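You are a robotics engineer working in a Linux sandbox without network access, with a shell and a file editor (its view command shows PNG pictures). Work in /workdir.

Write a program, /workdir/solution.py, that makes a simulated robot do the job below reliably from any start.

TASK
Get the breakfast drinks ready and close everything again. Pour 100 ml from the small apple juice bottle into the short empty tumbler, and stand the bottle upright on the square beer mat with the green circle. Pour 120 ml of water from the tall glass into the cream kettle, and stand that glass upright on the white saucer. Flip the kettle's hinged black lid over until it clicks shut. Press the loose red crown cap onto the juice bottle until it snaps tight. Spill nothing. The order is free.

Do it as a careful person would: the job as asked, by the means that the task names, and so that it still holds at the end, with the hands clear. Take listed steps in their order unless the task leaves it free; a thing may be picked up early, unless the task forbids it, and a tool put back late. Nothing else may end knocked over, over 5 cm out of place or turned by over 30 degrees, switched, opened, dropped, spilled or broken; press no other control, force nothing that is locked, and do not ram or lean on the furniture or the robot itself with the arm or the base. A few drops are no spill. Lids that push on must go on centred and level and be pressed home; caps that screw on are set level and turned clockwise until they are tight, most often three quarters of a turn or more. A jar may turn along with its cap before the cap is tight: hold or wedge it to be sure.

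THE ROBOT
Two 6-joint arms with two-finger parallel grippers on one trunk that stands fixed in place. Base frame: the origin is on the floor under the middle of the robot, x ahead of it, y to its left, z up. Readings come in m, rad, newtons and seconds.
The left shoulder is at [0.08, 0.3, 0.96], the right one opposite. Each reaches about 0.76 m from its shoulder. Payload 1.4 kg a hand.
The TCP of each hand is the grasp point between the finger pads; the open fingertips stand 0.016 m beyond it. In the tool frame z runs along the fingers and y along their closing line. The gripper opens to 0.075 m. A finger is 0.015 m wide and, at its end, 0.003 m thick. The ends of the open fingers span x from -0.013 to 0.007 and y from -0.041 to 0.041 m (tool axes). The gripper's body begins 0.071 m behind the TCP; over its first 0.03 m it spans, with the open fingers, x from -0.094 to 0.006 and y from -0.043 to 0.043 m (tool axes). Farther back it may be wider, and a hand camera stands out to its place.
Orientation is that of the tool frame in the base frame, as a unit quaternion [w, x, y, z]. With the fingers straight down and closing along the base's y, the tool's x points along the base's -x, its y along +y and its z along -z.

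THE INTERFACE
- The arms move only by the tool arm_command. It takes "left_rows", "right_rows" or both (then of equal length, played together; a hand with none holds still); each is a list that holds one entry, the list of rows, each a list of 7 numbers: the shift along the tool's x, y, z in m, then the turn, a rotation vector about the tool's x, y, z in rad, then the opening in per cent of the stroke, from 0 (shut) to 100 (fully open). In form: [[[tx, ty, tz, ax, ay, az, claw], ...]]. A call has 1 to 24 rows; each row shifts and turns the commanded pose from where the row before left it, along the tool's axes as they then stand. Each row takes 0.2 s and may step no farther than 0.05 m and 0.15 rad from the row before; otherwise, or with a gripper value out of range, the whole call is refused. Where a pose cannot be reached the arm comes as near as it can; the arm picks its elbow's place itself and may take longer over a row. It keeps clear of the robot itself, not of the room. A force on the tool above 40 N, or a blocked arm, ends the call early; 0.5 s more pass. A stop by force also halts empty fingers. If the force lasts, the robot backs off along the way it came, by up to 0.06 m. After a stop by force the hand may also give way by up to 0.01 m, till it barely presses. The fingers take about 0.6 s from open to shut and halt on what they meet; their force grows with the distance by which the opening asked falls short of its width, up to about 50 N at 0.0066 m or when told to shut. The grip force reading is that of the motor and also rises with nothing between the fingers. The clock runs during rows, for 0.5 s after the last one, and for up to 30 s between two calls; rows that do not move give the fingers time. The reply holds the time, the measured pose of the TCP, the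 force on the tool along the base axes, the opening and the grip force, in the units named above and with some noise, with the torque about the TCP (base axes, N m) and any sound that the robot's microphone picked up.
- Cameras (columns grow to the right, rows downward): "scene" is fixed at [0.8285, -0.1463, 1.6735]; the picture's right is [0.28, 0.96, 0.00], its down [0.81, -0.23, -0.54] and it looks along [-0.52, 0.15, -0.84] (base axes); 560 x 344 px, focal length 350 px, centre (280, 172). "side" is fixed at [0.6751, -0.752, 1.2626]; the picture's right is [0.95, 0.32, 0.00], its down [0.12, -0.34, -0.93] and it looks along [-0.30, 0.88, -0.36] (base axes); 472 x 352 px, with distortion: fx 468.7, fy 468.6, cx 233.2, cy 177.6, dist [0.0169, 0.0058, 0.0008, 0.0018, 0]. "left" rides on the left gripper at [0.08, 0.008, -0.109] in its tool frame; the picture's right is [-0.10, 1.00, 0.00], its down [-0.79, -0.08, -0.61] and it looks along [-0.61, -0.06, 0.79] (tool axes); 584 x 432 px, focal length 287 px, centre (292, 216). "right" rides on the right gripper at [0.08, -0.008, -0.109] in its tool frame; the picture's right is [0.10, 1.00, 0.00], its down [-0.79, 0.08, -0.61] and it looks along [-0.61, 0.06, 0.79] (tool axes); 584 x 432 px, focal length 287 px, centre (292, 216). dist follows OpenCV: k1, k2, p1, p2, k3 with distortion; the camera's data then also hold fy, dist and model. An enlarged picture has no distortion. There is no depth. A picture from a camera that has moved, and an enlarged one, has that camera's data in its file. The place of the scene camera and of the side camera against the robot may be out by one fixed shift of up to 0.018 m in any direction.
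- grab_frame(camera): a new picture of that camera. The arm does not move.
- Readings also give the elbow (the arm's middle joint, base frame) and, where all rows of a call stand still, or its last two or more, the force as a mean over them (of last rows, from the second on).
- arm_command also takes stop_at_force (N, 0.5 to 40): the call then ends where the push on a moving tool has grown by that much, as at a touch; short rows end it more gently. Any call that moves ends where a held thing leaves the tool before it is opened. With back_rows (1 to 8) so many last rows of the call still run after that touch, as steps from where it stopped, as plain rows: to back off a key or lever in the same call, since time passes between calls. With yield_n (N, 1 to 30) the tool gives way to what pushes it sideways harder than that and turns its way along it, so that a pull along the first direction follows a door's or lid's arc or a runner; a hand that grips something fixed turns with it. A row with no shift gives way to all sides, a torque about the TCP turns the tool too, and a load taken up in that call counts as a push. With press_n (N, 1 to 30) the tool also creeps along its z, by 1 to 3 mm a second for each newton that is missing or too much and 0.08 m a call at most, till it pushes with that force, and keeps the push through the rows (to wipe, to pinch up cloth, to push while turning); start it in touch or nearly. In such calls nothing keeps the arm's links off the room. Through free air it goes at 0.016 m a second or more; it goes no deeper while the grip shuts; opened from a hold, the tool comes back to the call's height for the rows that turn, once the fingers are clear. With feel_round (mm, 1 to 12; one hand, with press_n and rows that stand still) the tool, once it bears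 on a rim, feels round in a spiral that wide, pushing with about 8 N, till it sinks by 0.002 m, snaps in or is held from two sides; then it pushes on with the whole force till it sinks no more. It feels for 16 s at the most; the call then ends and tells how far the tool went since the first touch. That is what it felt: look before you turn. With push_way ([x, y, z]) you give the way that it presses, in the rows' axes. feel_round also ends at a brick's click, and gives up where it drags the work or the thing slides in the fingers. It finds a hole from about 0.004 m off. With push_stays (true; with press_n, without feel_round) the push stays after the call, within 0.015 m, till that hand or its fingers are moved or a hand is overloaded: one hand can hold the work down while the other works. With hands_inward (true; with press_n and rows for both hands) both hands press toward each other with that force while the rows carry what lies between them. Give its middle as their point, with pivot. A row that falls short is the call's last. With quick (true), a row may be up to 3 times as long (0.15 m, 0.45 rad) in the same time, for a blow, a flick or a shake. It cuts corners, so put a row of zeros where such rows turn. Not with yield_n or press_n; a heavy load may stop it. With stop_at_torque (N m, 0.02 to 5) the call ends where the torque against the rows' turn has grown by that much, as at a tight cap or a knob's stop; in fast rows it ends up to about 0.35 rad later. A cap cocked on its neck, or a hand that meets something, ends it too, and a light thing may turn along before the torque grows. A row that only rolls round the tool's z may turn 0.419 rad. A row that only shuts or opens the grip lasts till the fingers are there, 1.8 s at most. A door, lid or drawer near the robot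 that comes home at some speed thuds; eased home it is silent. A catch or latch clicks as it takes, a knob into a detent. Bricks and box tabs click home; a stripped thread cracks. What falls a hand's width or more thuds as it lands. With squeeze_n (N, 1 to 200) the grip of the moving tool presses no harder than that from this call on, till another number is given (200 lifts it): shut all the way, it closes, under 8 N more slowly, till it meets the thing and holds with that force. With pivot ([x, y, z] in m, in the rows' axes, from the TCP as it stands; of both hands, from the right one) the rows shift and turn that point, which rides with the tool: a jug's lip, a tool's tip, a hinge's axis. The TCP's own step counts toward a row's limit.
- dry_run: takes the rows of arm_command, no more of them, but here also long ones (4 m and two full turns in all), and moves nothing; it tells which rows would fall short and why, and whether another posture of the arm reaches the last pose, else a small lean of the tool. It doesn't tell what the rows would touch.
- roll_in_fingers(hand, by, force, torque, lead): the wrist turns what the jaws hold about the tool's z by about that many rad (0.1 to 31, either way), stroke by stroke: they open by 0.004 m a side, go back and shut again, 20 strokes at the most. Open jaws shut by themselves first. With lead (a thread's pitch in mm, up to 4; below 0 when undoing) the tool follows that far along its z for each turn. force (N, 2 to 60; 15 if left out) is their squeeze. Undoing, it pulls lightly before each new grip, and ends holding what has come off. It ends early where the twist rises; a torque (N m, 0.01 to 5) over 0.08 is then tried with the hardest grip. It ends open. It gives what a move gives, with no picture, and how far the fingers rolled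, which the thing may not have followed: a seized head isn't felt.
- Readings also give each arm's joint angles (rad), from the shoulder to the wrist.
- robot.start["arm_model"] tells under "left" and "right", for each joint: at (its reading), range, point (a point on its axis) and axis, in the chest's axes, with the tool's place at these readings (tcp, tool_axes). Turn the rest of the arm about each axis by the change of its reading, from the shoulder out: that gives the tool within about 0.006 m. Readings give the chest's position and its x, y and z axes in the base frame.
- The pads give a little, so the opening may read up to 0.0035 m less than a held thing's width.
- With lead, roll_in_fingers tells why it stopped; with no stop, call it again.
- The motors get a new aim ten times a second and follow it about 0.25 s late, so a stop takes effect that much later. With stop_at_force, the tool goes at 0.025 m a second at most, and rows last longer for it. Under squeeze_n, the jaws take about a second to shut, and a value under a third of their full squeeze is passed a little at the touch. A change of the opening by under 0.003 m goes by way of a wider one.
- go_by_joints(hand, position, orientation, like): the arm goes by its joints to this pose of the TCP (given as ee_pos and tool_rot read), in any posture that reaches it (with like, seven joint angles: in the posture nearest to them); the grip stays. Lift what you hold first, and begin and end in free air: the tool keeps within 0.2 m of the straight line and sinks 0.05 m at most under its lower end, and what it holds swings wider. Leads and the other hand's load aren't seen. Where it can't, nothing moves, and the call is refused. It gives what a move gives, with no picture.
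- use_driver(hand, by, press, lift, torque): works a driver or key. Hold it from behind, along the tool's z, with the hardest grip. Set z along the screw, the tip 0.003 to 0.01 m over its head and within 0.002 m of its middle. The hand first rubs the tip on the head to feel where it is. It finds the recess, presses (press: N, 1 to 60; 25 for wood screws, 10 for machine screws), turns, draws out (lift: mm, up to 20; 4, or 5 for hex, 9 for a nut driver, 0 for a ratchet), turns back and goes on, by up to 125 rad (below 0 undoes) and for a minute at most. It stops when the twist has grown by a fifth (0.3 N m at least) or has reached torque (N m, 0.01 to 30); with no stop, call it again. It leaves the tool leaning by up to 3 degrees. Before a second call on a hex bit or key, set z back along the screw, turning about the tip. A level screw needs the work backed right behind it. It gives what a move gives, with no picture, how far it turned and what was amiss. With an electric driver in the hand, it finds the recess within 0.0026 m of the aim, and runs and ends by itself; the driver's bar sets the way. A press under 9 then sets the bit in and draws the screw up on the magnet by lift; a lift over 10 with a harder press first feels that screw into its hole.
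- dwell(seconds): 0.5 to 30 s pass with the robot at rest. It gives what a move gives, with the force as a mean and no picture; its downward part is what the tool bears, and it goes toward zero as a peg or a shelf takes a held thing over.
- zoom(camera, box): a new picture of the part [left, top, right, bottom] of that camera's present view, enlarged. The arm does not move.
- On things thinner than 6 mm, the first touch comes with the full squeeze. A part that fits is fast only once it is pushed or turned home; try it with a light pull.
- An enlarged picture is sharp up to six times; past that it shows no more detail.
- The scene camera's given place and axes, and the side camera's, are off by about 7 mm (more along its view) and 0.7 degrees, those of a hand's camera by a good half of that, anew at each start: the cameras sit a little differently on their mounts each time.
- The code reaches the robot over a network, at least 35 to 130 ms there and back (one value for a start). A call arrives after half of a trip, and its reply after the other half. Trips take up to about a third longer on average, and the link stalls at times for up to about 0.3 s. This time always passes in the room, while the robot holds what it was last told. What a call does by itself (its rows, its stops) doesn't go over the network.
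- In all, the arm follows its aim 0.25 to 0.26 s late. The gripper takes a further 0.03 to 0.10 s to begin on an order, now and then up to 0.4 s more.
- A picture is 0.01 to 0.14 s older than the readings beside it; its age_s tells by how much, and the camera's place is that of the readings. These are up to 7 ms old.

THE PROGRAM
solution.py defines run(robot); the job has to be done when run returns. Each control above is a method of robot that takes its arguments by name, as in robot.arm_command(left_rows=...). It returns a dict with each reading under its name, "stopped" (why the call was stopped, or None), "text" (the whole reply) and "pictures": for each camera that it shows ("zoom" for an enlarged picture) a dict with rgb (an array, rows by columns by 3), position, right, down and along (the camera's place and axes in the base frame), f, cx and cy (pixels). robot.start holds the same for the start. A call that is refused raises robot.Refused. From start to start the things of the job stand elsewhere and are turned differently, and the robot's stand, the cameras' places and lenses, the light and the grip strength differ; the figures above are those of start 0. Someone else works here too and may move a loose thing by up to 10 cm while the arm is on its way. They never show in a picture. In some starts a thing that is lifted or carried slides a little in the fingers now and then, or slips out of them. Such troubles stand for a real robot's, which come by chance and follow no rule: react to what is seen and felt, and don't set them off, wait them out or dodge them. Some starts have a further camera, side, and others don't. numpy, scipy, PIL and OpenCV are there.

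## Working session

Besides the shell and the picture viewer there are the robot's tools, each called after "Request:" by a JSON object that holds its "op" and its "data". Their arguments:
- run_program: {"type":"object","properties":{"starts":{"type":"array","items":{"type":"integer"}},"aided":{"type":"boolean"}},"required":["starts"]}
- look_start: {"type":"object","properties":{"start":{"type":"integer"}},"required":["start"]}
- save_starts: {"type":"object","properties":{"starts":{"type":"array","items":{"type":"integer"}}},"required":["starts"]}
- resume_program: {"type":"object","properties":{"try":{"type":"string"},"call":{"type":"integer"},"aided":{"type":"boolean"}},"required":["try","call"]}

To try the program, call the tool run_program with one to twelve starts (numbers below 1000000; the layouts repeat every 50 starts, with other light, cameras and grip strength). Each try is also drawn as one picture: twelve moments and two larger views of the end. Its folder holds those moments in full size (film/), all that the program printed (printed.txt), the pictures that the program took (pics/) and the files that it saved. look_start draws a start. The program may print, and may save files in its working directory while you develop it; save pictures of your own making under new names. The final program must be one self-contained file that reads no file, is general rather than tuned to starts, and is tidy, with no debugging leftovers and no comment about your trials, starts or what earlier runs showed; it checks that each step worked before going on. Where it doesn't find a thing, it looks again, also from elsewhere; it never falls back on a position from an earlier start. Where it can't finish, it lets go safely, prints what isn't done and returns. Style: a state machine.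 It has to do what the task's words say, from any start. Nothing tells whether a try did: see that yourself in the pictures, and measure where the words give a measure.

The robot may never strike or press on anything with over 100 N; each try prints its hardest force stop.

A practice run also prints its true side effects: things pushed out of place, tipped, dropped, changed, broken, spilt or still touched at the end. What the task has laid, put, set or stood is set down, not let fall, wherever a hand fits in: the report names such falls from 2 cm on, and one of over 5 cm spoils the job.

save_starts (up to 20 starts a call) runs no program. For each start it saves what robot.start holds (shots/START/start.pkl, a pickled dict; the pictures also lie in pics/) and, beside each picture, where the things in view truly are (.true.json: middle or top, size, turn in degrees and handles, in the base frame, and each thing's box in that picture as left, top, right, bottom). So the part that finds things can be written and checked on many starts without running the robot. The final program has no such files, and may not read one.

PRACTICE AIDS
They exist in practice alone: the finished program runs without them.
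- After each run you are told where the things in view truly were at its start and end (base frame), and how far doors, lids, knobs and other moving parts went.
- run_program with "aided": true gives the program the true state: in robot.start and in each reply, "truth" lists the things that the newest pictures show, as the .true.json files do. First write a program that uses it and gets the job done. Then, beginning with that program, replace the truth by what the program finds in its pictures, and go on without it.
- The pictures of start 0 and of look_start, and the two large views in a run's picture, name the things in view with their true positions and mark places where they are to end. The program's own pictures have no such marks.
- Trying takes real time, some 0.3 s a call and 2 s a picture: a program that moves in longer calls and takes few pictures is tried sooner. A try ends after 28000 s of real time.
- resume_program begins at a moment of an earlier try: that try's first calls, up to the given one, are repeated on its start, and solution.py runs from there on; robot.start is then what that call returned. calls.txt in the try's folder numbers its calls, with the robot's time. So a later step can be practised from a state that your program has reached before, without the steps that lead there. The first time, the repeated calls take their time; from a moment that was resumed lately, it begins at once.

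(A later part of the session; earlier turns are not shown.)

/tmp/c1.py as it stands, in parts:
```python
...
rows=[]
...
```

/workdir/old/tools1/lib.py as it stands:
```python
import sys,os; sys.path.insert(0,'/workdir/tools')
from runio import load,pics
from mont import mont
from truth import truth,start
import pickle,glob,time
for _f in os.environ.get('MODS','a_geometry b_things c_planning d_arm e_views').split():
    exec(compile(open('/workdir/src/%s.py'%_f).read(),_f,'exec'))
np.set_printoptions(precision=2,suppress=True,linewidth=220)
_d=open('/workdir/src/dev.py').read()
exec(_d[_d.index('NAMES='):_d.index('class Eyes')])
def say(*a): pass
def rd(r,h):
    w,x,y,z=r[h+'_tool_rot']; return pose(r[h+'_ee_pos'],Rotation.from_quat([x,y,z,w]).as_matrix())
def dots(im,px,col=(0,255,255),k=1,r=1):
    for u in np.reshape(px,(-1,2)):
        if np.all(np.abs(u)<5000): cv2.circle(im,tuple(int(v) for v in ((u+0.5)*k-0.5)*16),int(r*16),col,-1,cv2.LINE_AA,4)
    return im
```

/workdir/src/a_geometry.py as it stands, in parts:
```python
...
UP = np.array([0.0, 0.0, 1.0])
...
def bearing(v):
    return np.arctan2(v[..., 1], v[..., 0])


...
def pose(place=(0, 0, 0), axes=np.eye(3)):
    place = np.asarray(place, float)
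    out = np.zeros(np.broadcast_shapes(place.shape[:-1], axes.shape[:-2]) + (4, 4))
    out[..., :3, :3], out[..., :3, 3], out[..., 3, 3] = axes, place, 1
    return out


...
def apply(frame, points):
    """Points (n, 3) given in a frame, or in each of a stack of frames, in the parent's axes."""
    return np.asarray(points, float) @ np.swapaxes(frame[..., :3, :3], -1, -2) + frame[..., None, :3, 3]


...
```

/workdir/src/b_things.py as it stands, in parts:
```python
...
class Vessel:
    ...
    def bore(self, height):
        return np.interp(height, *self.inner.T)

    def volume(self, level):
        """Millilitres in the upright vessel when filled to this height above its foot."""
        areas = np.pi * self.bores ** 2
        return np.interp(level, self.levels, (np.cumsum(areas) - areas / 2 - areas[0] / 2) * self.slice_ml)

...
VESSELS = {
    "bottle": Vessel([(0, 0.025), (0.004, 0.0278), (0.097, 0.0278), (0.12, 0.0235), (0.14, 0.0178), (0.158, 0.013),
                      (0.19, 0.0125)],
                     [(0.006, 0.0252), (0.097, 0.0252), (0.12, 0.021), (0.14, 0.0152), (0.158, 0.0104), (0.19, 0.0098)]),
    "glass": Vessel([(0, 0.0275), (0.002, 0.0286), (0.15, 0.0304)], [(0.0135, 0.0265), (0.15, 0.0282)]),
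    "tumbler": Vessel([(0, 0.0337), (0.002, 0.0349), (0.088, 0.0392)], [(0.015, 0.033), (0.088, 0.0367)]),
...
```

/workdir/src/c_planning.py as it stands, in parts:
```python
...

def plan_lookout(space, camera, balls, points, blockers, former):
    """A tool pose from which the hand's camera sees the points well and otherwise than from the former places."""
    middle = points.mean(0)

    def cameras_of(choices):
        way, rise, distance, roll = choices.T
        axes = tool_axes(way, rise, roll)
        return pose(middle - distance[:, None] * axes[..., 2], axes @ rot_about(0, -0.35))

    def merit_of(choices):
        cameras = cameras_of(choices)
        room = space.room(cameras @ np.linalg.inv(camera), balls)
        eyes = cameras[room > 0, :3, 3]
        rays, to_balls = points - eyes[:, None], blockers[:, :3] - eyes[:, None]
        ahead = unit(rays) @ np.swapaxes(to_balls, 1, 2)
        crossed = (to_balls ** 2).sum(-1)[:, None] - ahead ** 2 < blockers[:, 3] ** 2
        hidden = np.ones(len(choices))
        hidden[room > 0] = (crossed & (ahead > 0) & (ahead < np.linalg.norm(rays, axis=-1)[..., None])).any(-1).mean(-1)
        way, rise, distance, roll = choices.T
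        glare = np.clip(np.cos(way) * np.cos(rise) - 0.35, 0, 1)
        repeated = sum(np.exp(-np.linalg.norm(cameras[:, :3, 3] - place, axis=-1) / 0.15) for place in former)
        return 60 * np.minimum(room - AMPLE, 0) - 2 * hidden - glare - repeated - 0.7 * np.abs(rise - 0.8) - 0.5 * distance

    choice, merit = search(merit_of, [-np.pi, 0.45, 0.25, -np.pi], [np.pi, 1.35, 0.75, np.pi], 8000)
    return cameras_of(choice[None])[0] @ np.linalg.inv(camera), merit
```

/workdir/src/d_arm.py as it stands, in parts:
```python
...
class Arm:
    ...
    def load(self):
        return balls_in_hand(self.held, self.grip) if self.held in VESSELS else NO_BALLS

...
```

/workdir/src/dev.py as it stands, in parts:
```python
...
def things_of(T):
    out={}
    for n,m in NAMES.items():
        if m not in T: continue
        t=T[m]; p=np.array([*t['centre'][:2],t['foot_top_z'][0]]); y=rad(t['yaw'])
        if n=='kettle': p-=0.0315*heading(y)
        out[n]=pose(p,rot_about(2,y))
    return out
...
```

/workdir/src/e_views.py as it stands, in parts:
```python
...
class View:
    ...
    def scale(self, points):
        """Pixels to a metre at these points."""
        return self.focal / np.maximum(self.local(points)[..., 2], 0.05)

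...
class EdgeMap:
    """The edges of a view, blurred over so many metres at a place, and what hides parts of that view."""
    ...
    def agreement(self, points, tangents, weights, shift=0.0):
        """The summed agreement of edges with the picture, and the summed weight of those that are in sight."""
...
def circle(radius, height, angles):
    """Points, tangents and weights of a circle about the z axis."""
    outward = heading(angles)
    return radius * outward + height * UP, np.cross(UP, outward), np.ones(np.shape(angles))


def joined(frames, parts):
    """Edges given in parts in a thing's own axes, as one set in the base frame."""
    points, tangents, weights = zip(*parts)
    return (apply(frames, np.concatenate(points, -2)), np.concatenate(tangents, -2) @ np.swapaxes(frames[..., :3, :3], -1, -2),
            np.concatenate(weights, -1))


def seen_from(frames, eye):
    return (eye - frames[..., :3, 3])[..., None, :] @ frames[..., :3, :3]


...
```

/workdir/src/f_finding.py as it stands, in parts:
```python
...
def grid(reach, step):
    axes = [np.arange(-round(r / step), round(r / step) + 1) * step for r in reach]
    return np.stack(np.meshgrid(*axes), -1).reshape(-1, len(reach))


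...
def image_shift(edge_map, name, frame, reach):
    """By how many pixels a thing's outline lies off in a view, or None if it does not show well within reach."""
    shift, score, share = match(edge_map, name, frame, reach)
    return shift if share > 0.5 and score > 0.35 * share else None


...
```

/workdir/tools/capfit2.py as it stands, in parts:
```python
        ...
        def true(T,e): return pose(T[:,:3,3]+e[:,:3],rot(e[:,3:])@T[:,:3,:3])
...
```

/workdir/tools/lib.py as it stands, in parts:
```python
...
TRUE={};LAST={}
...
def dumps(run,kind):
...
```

View /workdir/view/m.png

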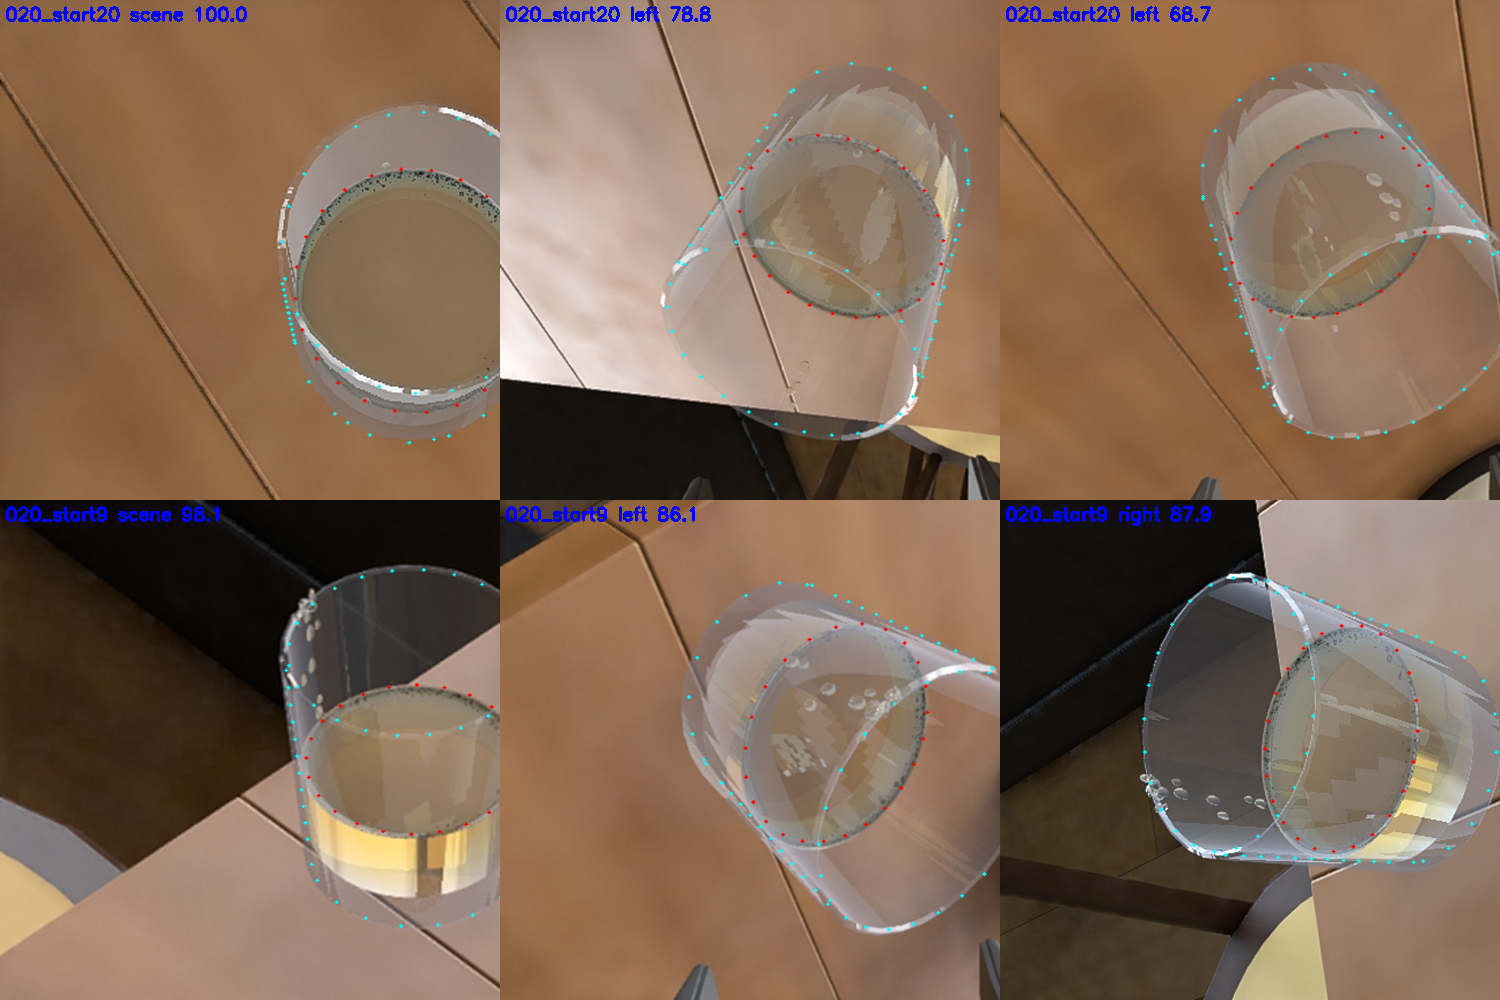

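```bash
cd /workdir && export OMP_NUM_THREADS=1; cat > /tmp/f3.py <<'E'
exec(open('/workdir/tools/lib.py').read())
from PIL import Image
ims=[]
for run,name,i in (('020_start9','tumbler',2),('020_start3','tumbler',0),('020_start29','glass',1),('020_start3','glass',0)):
    for e in dumps(run,'final'):
        if e['name']!=name: continue
        v=e['views'][i]; print(v.size,v.scale(e['frame'][:3,3]))
        k=760/max(v.size); im=cv2.resize(v.rgb,None,fx=k,fy=k,interpolation=cv2.INTER_CUBIC)
        ims.append(np.pad(im,((0,800-im.shape[0]),(0,800-im.shape[1]),(0,0)))[:760,:760])
Image.fromarray(np.vstack([np.hstack(ims[:2]),np.hstack(ims[2:])])).save('/workdir/view/m.png')
E
python3 /tmp/f3.py
```

```text
[584 432] 2542.9931363690466
[560 344] 2037.2506824701215
[584 432] 1998.9548876102901
[560 344] 1655.6291422480049
```

View /workdir/view/m.png

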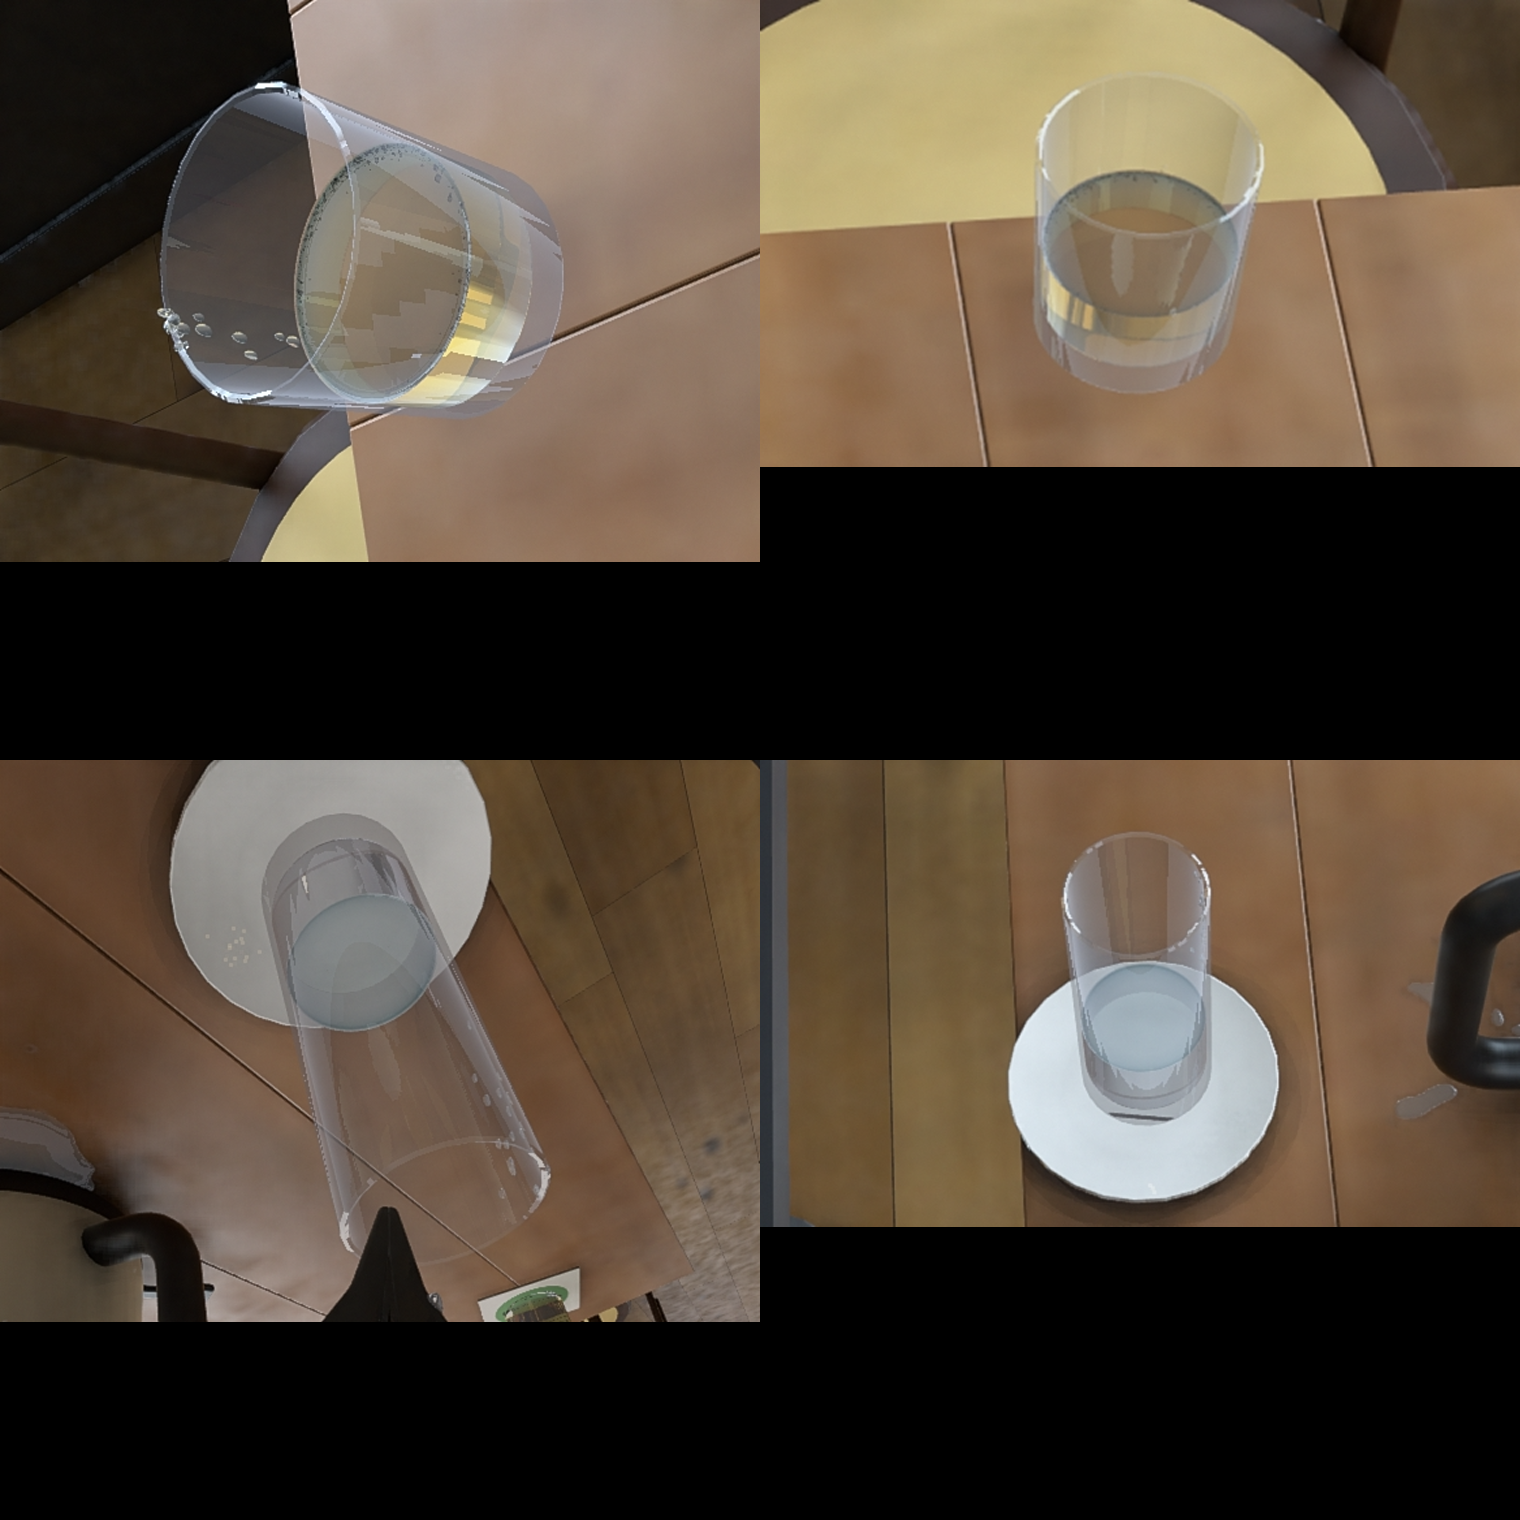

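```bash
cd /workdir && export OMP_NUM_THREADS=1; cat > /tmp/f4.py <<'E'
exec(open('/workdir/tools/lib.py').read())
from PIL import Image
def dump(*a,**k): pass
name=sys.argv[1]; V=VESSELS[name]; rows=[]
H=np.arange(-0.012,V.height+0.012,0.00025)
for p in sorted(glob.glob('/workdir/runs/020_*')):
    run=os.path.basename(p)
    for e in dumps(run,'final'):
        if e['name']!=name: continue
        for v in e['views']:
            fr=things_of(TRUE)[name]; fr=pose(fr[:3,3]); em=EdgeMap(v,fr[:3,3],0.0002,e['blockers'])
            sh=image_shift(EdgeMap(v,fr[:3,3],0.0004,e['blockers']),name,fr,0.012)
            if sh is None: continue
            d=v.camera[:3,3]-fr[:3,3]; f=bearing(d); zen=np.degrees(np.arctan2(np.hypot(*d[:2]),d[2]))
            out=[]
            for side in (0,np.pi):
                ring,t,w=circle(1,0,f+side+np.linspace(-0.7,0.7,41))
                pts=apply(fr,H[:,None]*UP)[:,None]+V.bore(H)[:,None,None]*ring
                s,n=em.agreement(pts,t,w,sh); out.append(np.clip(s/41,0,1))
            im=np.zeros((14,len(H),3)); im[:6]=out[0][None,:,None]*[1,1,0.6]; im[6:12]=out[1][None,:,None]*[0.6,1,1]
            im=cv2.resize((im*255).astype(np.uint8),None,fx=1300/len(H),fy=3,interpolation=cv2.INTER_NEAREST)
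            im=np.pad(im,((0,0),(170,0),(0,0))); cv2.putText(im,'%s %s z%.0f'%(run[9:],v.name,zen),(2,20),0,0.5,(255,255,255),1); rows.append(im)
im=np.vstack(rows)
for h in np.arange(-0.01,V.height+0.011,0.005):
    x=int(170+(h-H[0]+0.000125)/0.00025*1300/len(H)); im[::3,x]=(255,0,0)
    cv2.putText(im,'%d'%round(h*1e3),(x,im.shape[0]-2),0,0.35,(0,255,0),1)
Image.fromarray(im).save('/workdir/view/m.png')
E
python3 /tmp/f4.py tumbler
```

```text
(no output)
```

View /workdir/view/m.png

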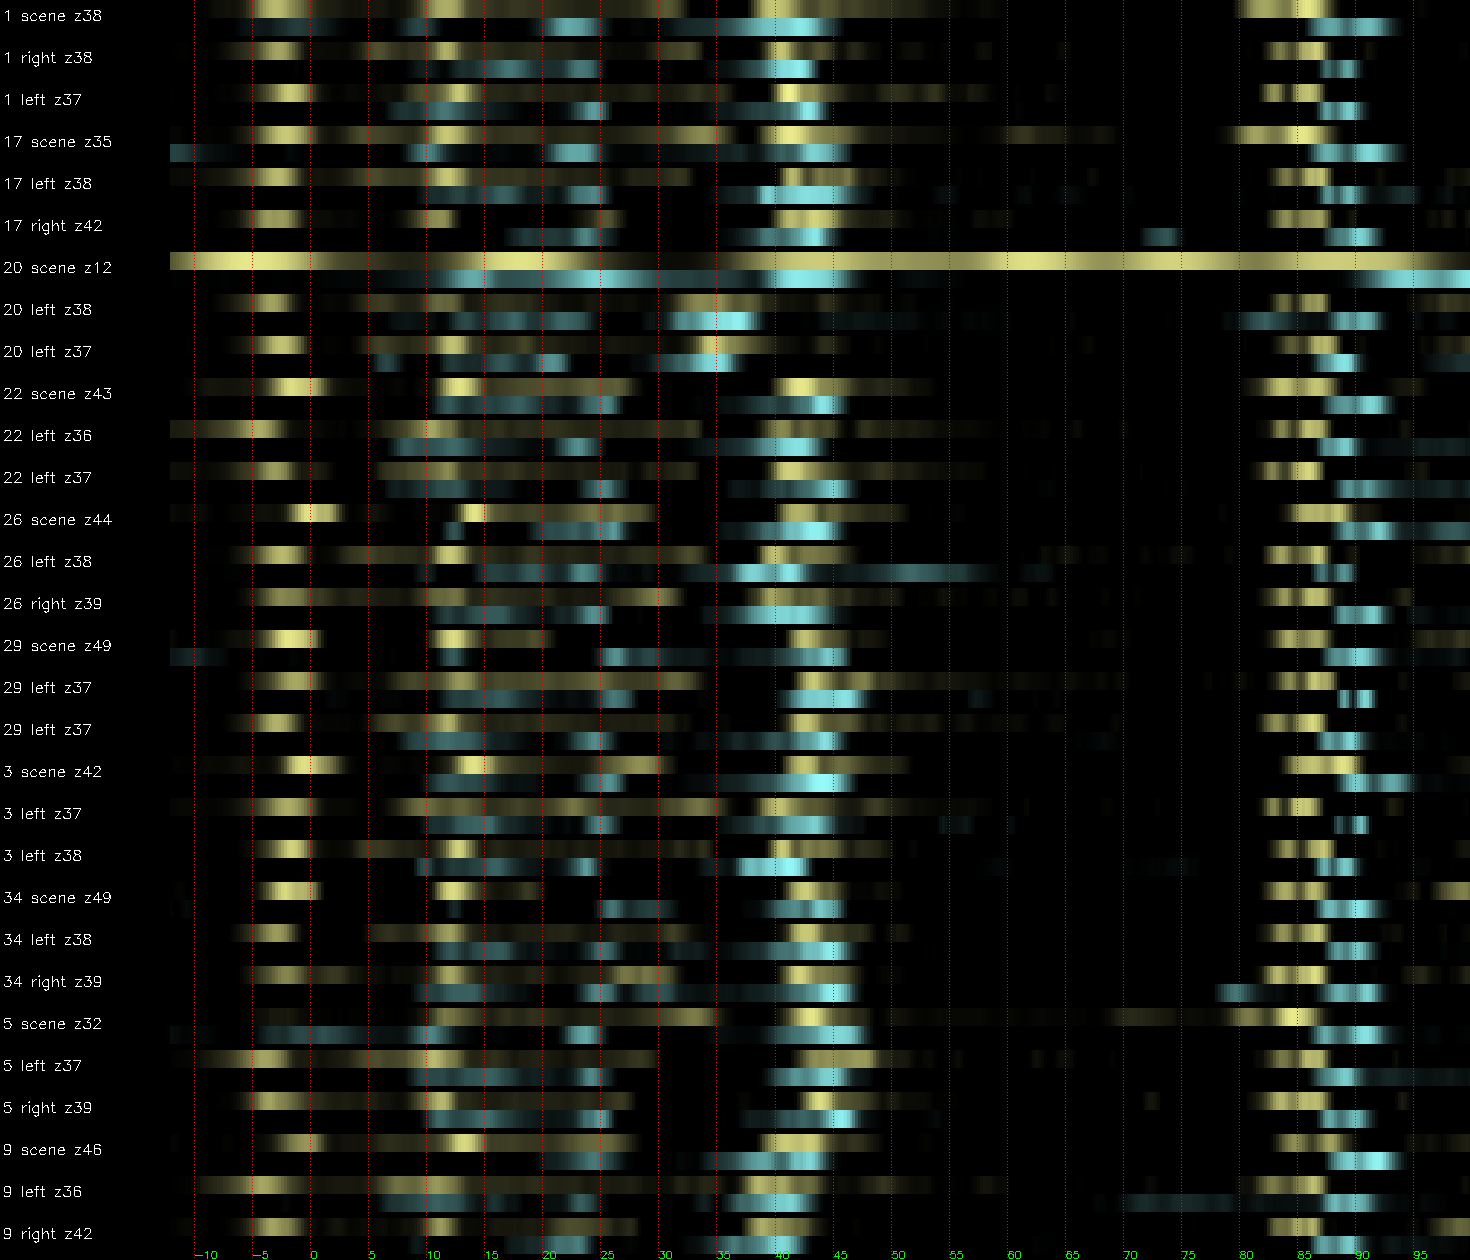

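```bash
cd /workdir && export OMP_NUM_THREADS=1; sed -i "s/fr=things_of(TRUE)\[name\]; fr=pose(fr\[:3,3\])/fr=pose(e['frame'][:3,3])/" /tmp/f4.py; python3 /tmp/f4.py glass; python3 - <<'E'
import json,glob
for f in ['shots/0/pics/000_scene.true.json']:
    import os
    if not os.path.exists(f): f=glob.glob('shots/0/**/*scene*.true.json',recursive=True)[0]
    d=json.load(open(f))
    for t in (d if isinstance(d,list) else d.get('things',d)):
        if any(k in t['name'] for k in ('tumbler','highball','juice')): print(t)
E
```

```text
{'name': 'apple juice bottle', 'centre': [0.604, 0.117, 0.841], 'size': [0.056, 0.056, 0.19], 'yaw': -54.0, 'tilt': 0, 'foot_top_z': [0.746, 0.936], 'box': [343, 242, 374, 284]}
{'name': 'whisky tumbler', 'centre': [0.471, 0.176, 0.79], 'size': [0.078, 0.079, 0.088], 'yaw': 65.0, 'tilt': 0, 'foot_top_z': [0.746, 0.834], 'box': [342, 197, 375, 235]}
{'name': 'highball glass', 'centre': [0.52, -0.016, 0.821], 'size': [0.06, 0.061, 0.15], 'yaw': -1.0, 'tilt': 0, 'foot_top_z': [0.746, 0.896], 'box': [285, 223, 312, 267]}
```

View /workdir/view/m.png

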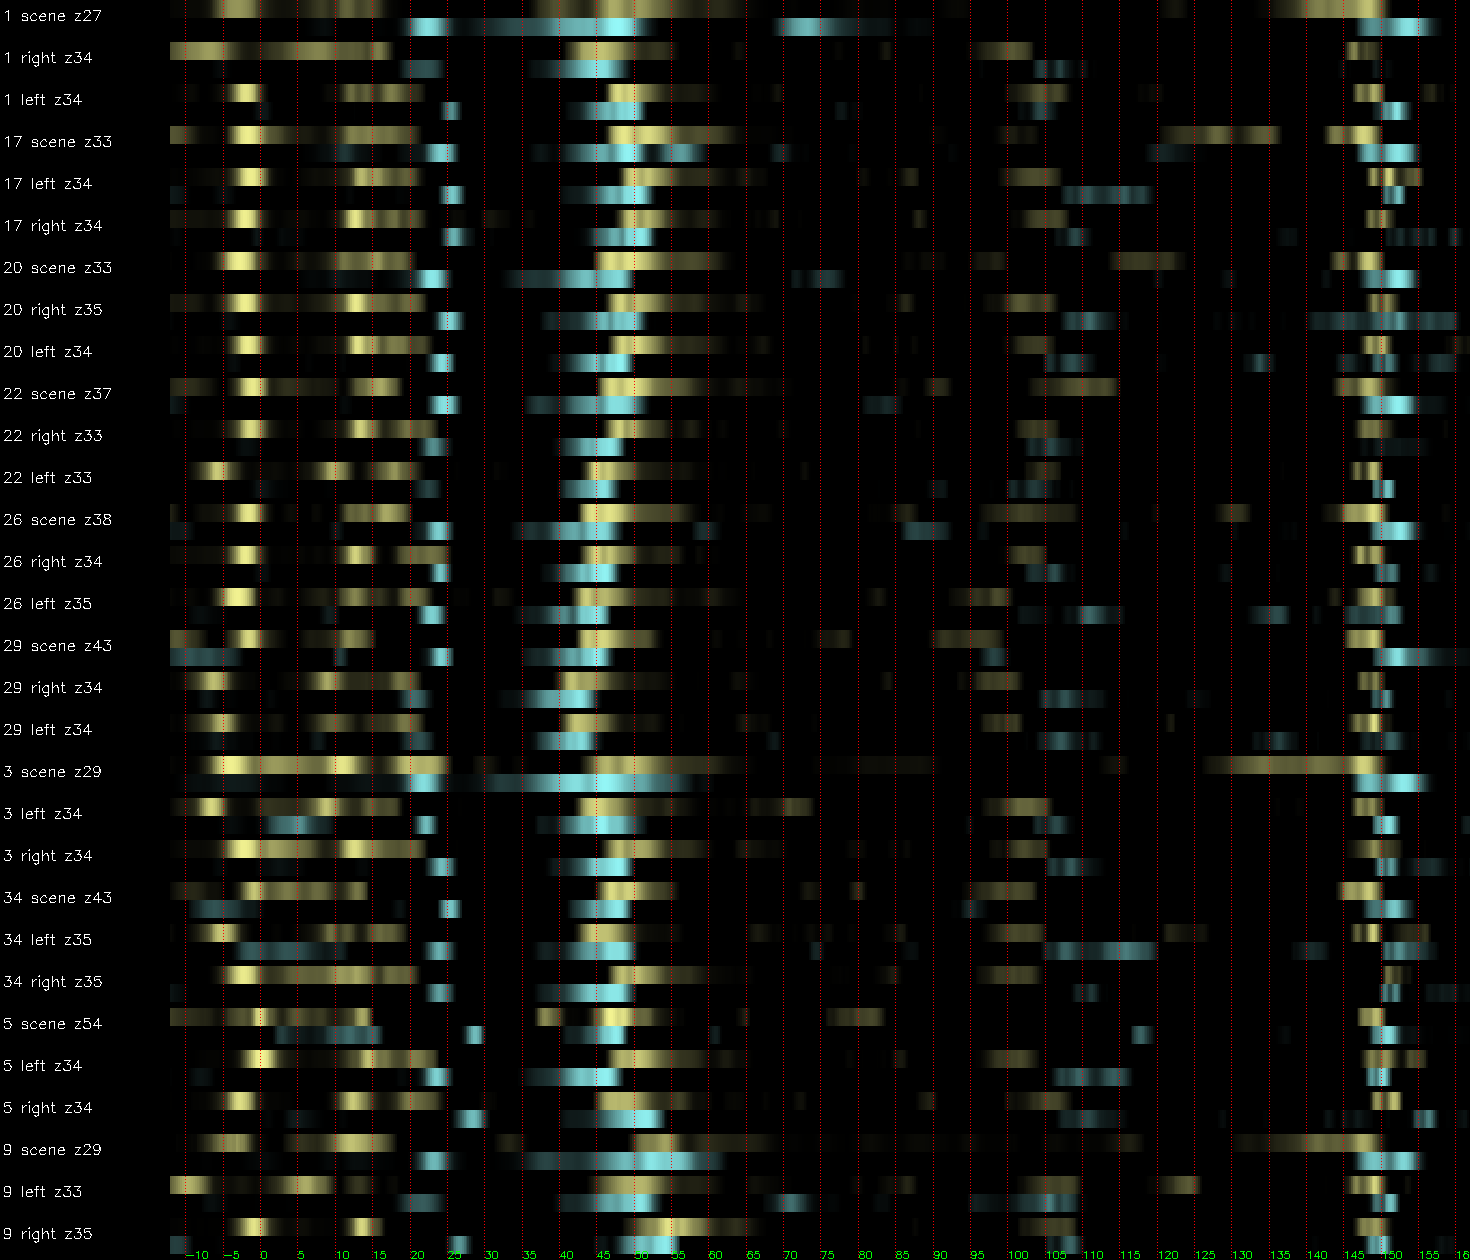

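```bash
cd /workdir && export OMP_NUM_THREADS=1; cat > /tmp/lev.py <<'E'
def end_shifts(edge_map, name, frame):
    """By how many pixels the foot and the mouth of a vessel lie off in a view, or None if it does not show well."""
    vessel, eye, scale = VESSELS[name], edge_map.view.camera[:3, 3], edge_map.view.scale(frame[:3, 3])
    shift = image_shift(edge_map, name, frame, 0.01)
    if shift is None:
        return None
    near = bearing(seen_from(frame, eye)[0]) + np.linspace(-1.4, 1.4, 32)
    all_round = np.arange(48) * np.pi / 24
    foot = joined(frame, [circle(*vessel.outer[1, ::-1], near), circle(*(vessel.inner[0, ::-1]+[DR,0]), near)])
    mouth = joined(frame, [circle(radius, vessel.height, all_round) for radius in (vessel.mouth+DO, vessel.bores[-1]+DI)])
    steps = grid([0.005, 0.005], 0.0002)
    doubt = PRIOR * (steps ** 2).sum(-1)
    out=[]
    for edges in (foot, mouth):
        s=edge_map.agreement(*edges, shift + scale * steps[:, None])[0] / len(edges[2])
        out.append(shift + scale * steps[(s - doubt).argmax()]); INFO.append((s[(s-doubt).argmax()],steps[(s-doubt).argmax()]*1e3))
    return out
INFO=[]; PRIOR=4000; DR=DO=DI=DL=0.0; BLUR=0.0003
def read2(name, frame, views, span, blockers):
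    vessel = VESSELS[name]
    levels = np.arange(vessel.inner[0, 0] + 0.004, vessel.height - 0.012, 0.00025)
    levels = levels[(vessel.volume(levels) > span[0]) & (vessel.volume(levels) < span[1])]
    ring, tangents, weights = circle(1, 0, np.arange(72) * np.pi / 36)
    points = apply(frame, levels[:, None] * UP)[:, None] + (vessel.bore(levels)[:, None, None]+DL) * ring
    share = (levels / vessel.height)[:, None, None]
    scores, seen = np.zeros((2, len(levels)))
    for view in views:
        edge_map = EdgeMap(view, frame[:3, 3], BLUR, blockers)
        ends = end_shifts(edge_map, name, frame)
        if ends is not None:
            scores, seen = (scores, seen) + np.array(edge_map.agreement(points, tangents, weights, ends[0]*(1-share)+ends[1]*share)) / len(ring)
    best = scores.argmax()
    rival = scores[np.abs(levels - levels[best]) > 0.004].max(initial=0)
    return vessel.volume(levels[best]), scores[best]/max(seen[best],0.01), seen[best], rival/max(scores[best],0.01)
E
cat > /tmp/f5.py <<'E'
exec(open('/workdir/tools/lib.py').read()); exec(open('/tmp/lev.py').read())
exec(sys.argv[2] if len(sys.argv)>2 else '')
name=sys.argv[1]; D=[]
for p in sorted(glob.glob('/workdir/runs/020_*')):
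    run=os.path.basename(p); out=run[9:].rjust(2)+' '
    for e in dumps(run,'final'):
        if e['name']!=name: continue
        out+='told %5.1f:'%(e['poured'] if name=='tumbler' else e['content']-e['poured']); vals=[]
        for v in e['views']:
            INFO.clear(); r=read2(name,e['frame'],[v],(30,160),e['blockers'])
            d=v.camera[:3,3]-e['frame'][:3,3]; z=np.degrees(np.arctan2(np.hypot(*d[:2]),d[2]))
            out+=' | %s%2.0f %5.1f q%.2f r%.2f'%(v.name[0],z,r[0],r[1],r[3])+''.join(' %.2f(%.1f)'%(i[0],np.linalg.norm(i[1])) for i in INFO)
            if z>20: vals.append(r[0])
        D.append(np.var(vals,ddof=1))
    print(out)
print('sd',np.sqrt(np.mean(D)),np.sqrt(np.median(D)))
E
python3 /tmp/f5.py tumbler & python3 /tmp/f5.py glass > /tmp/o2; wait; cat /tmp/o2
```

```text
 1 told 103.7: | s37 101.8 q0.75 r0.60 0.68(1.4) 0.56(1.6) | r37 100.0 q0.84 r0.51 0.58(2.0) 0.53(0.9) | l37 102.8 q0.65 r0.63 0.63(1.3) 0.56(1.1)
17 told  99.0: | s35 104.6 q0.73 r0.60 0.74(1.7) 0.61(0.6) | l38 108.4 q0.65 r0.68 0.71(2.4) 0.57(1.8) | r42 105.6 q0.71 r0.56 0.69(2.8) 0.54(1.8)
20 told 100.0: | s13  90.7 q0.79 r0.74 0.80(0.4) 0.67(1.4) | l37  77.8 q0.72 r0.56 0.58(0.6) 0.56(1.0) | l38  77.8 q0.66 r0.58 0.67(3.4) 0.59(1.0)
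22 told 100.9: | s43 106.5 q0.73 r0.69 0.79(1.6) 0.57(1.4) | l37 105.6 q0.54 r0.76 0.63(4.5) 0.56(2.0) | l37 105.6 q0.75 r0.55 0.59(2.2) 0.51(1.3)
26 told  96.3: | s44  99.0 q0.69 r0.67 0.76(1.2) 0.61(2.2) | l38  98.1 q0.73 r0.64 0.67(1.0) 0.55(1.4) | r39  99.0 q0.67 r0.72 0.54(1.7) 0.52(1.4)
29 told 100.9: | s49 108.4 q0.55 r0.53 0.79(2.2) 0.56(1.6) | l37 110.2 q0.72 r0.72 0.55(1.1) 0.55(1.5) | l37 111.2 q0.66 r0.68 0.60(3.6) 0.58(1.3)
 3 told 102.8: | s42  99.0 q0.77 r0.62 0.76(0.6) 0.64(1.3) | l37 100.0 q0.72 r0.67 0.59(2.5) 0.57(1.2) | l38  97.2 q0.69 r0.60 0.62(1.8) 0.65(0.9)
34 told 101.8: | s49 105.6 q0.66 r0.47 0.79(2.1) 0.54(1.0) | l37 109.3 q0.69 r0.61 0.60(2.2) 0.61(1.8) | r39 108.4 q0.62 r0.62 0.59(1.6) 0.56(1.3)
 5 told 103.7: | s32 108.4 q0.71 r0.71 0.46(2.5) 0.55(0.8) | l37 116.8 q0.60 r0.69 0.62(3.0) 0.54(1.1) | r39 113.1 q0.74 r0.59 0.61(2.2) 0.62(0.6)
 9 told  98.1: | s46  99.0 q0.78 r0.59 0.67(1.4) 0.52(0.8) | l36  97.2 q0.80 r0.61 0.66(3.0) 0.60(1.8) | r42  97.2 q0.70 r0.69 0.65(3.0) 0.57(0.8)
sd 1.8265052592863082 1.421201133071646
 1 told  77.9: | s27  80.8 q0.74 r0.68 0.43(0.6) 0.62(1.6) | r34  81.3 q0.70 r0.65 0.82(3.2) 0.35(2.3) | l34  80.2 q0.76 r0.49 0.65(0.7) 0.56(0.6)
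17 told  79.6: | s33  80.2 q0.79 r0.63 0.79(0.3) 0.61(1.6) | l34  80.2 q0.74 r0.48 0.80(0.2) 0.46(1.2) | r34  81.9 q0.76 r0.48 0.87(0.4) 0.34(1.0)
20 told  72.2: | s33  78.5 q0.76 r0.58 0.80(1.0) 0.65(1.0) | r35  77.9 q0.73 r0.47 0.89(0.4) 0.50(1.6) | l34  77.9 q0.78 r0.54 0.89(0.4) 0.56(0.7)
22 told  75.6: | s37  76.8 q0.76 r0.64 0.76(0.2) 0.61(1.1) | r33  76.8 q0.63 r0.62 0.86(1.0) 0.45(2.9) | l33  79.1 q0.78 r0.45 0.79(2.8) 0.50(0.9)
26 told  70.0: | s38  73.9 q0.73 r0.56 0.73(0.4) 0.66(0.4) | r34  73.4 q0.72 r0.49 0.83(0.4) 0.48(2.2) | l35  70.0 q0.76 r0.43 0.76(0.8) 0.48(1.4)
29 told  70.0: | s43  72.8 q0.75 r0.53 0.72(1.0) 0.59(1.0) | r34  73.4 q0.74 r0.54 0.80(3.6) 0.38(0.8) | l34  71.1 q0.72 r0.43 0.70(3.0) 0.44(0.6)
 3 told  77.4: | s29  78.5 q0.78 r0.77 0.93(1.0) 0.67(0.8) | l34  79.1 q0.80 r0.43 0.79(3.3) 0.45(1.2) | r34  77.9 q0.72 r0.54 0.89(0.6) 0.42(2.1)
34 told  76.8: | s43  76.8 q0.79 r0.41 0.65(0.7) 0.59(0.4) | l35  78.5 q0.74 r0.55 0.71(2.3) 0.40(1.9) | r35  77.4 q0.69 r0.54 0.78(0.6) 0.41(1.6)
 5 told  76.8: | s54  75.6 q0.85 r0.32 0.73(0.4) 0.65(0.7) | l34  73.4 q0.53 r0.88 0.85(0.8) 0.41(1.2) | r34  83.6 q0.71 r0.81 0.81(2.4) 0.33(1.3)
 9 told  88.8: | s29  91.1 q0.69 r0.66 0.77(1.0) 0.61(0.8) | l33  94.5 q0.72 r0.75 0.81(5.1) 0.46(0.6) | r35  91.6 q0.73 r0.65 0.86(0.6) 0.63(2.8)
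sd 2.065475521344458 1.0899907033905567
```

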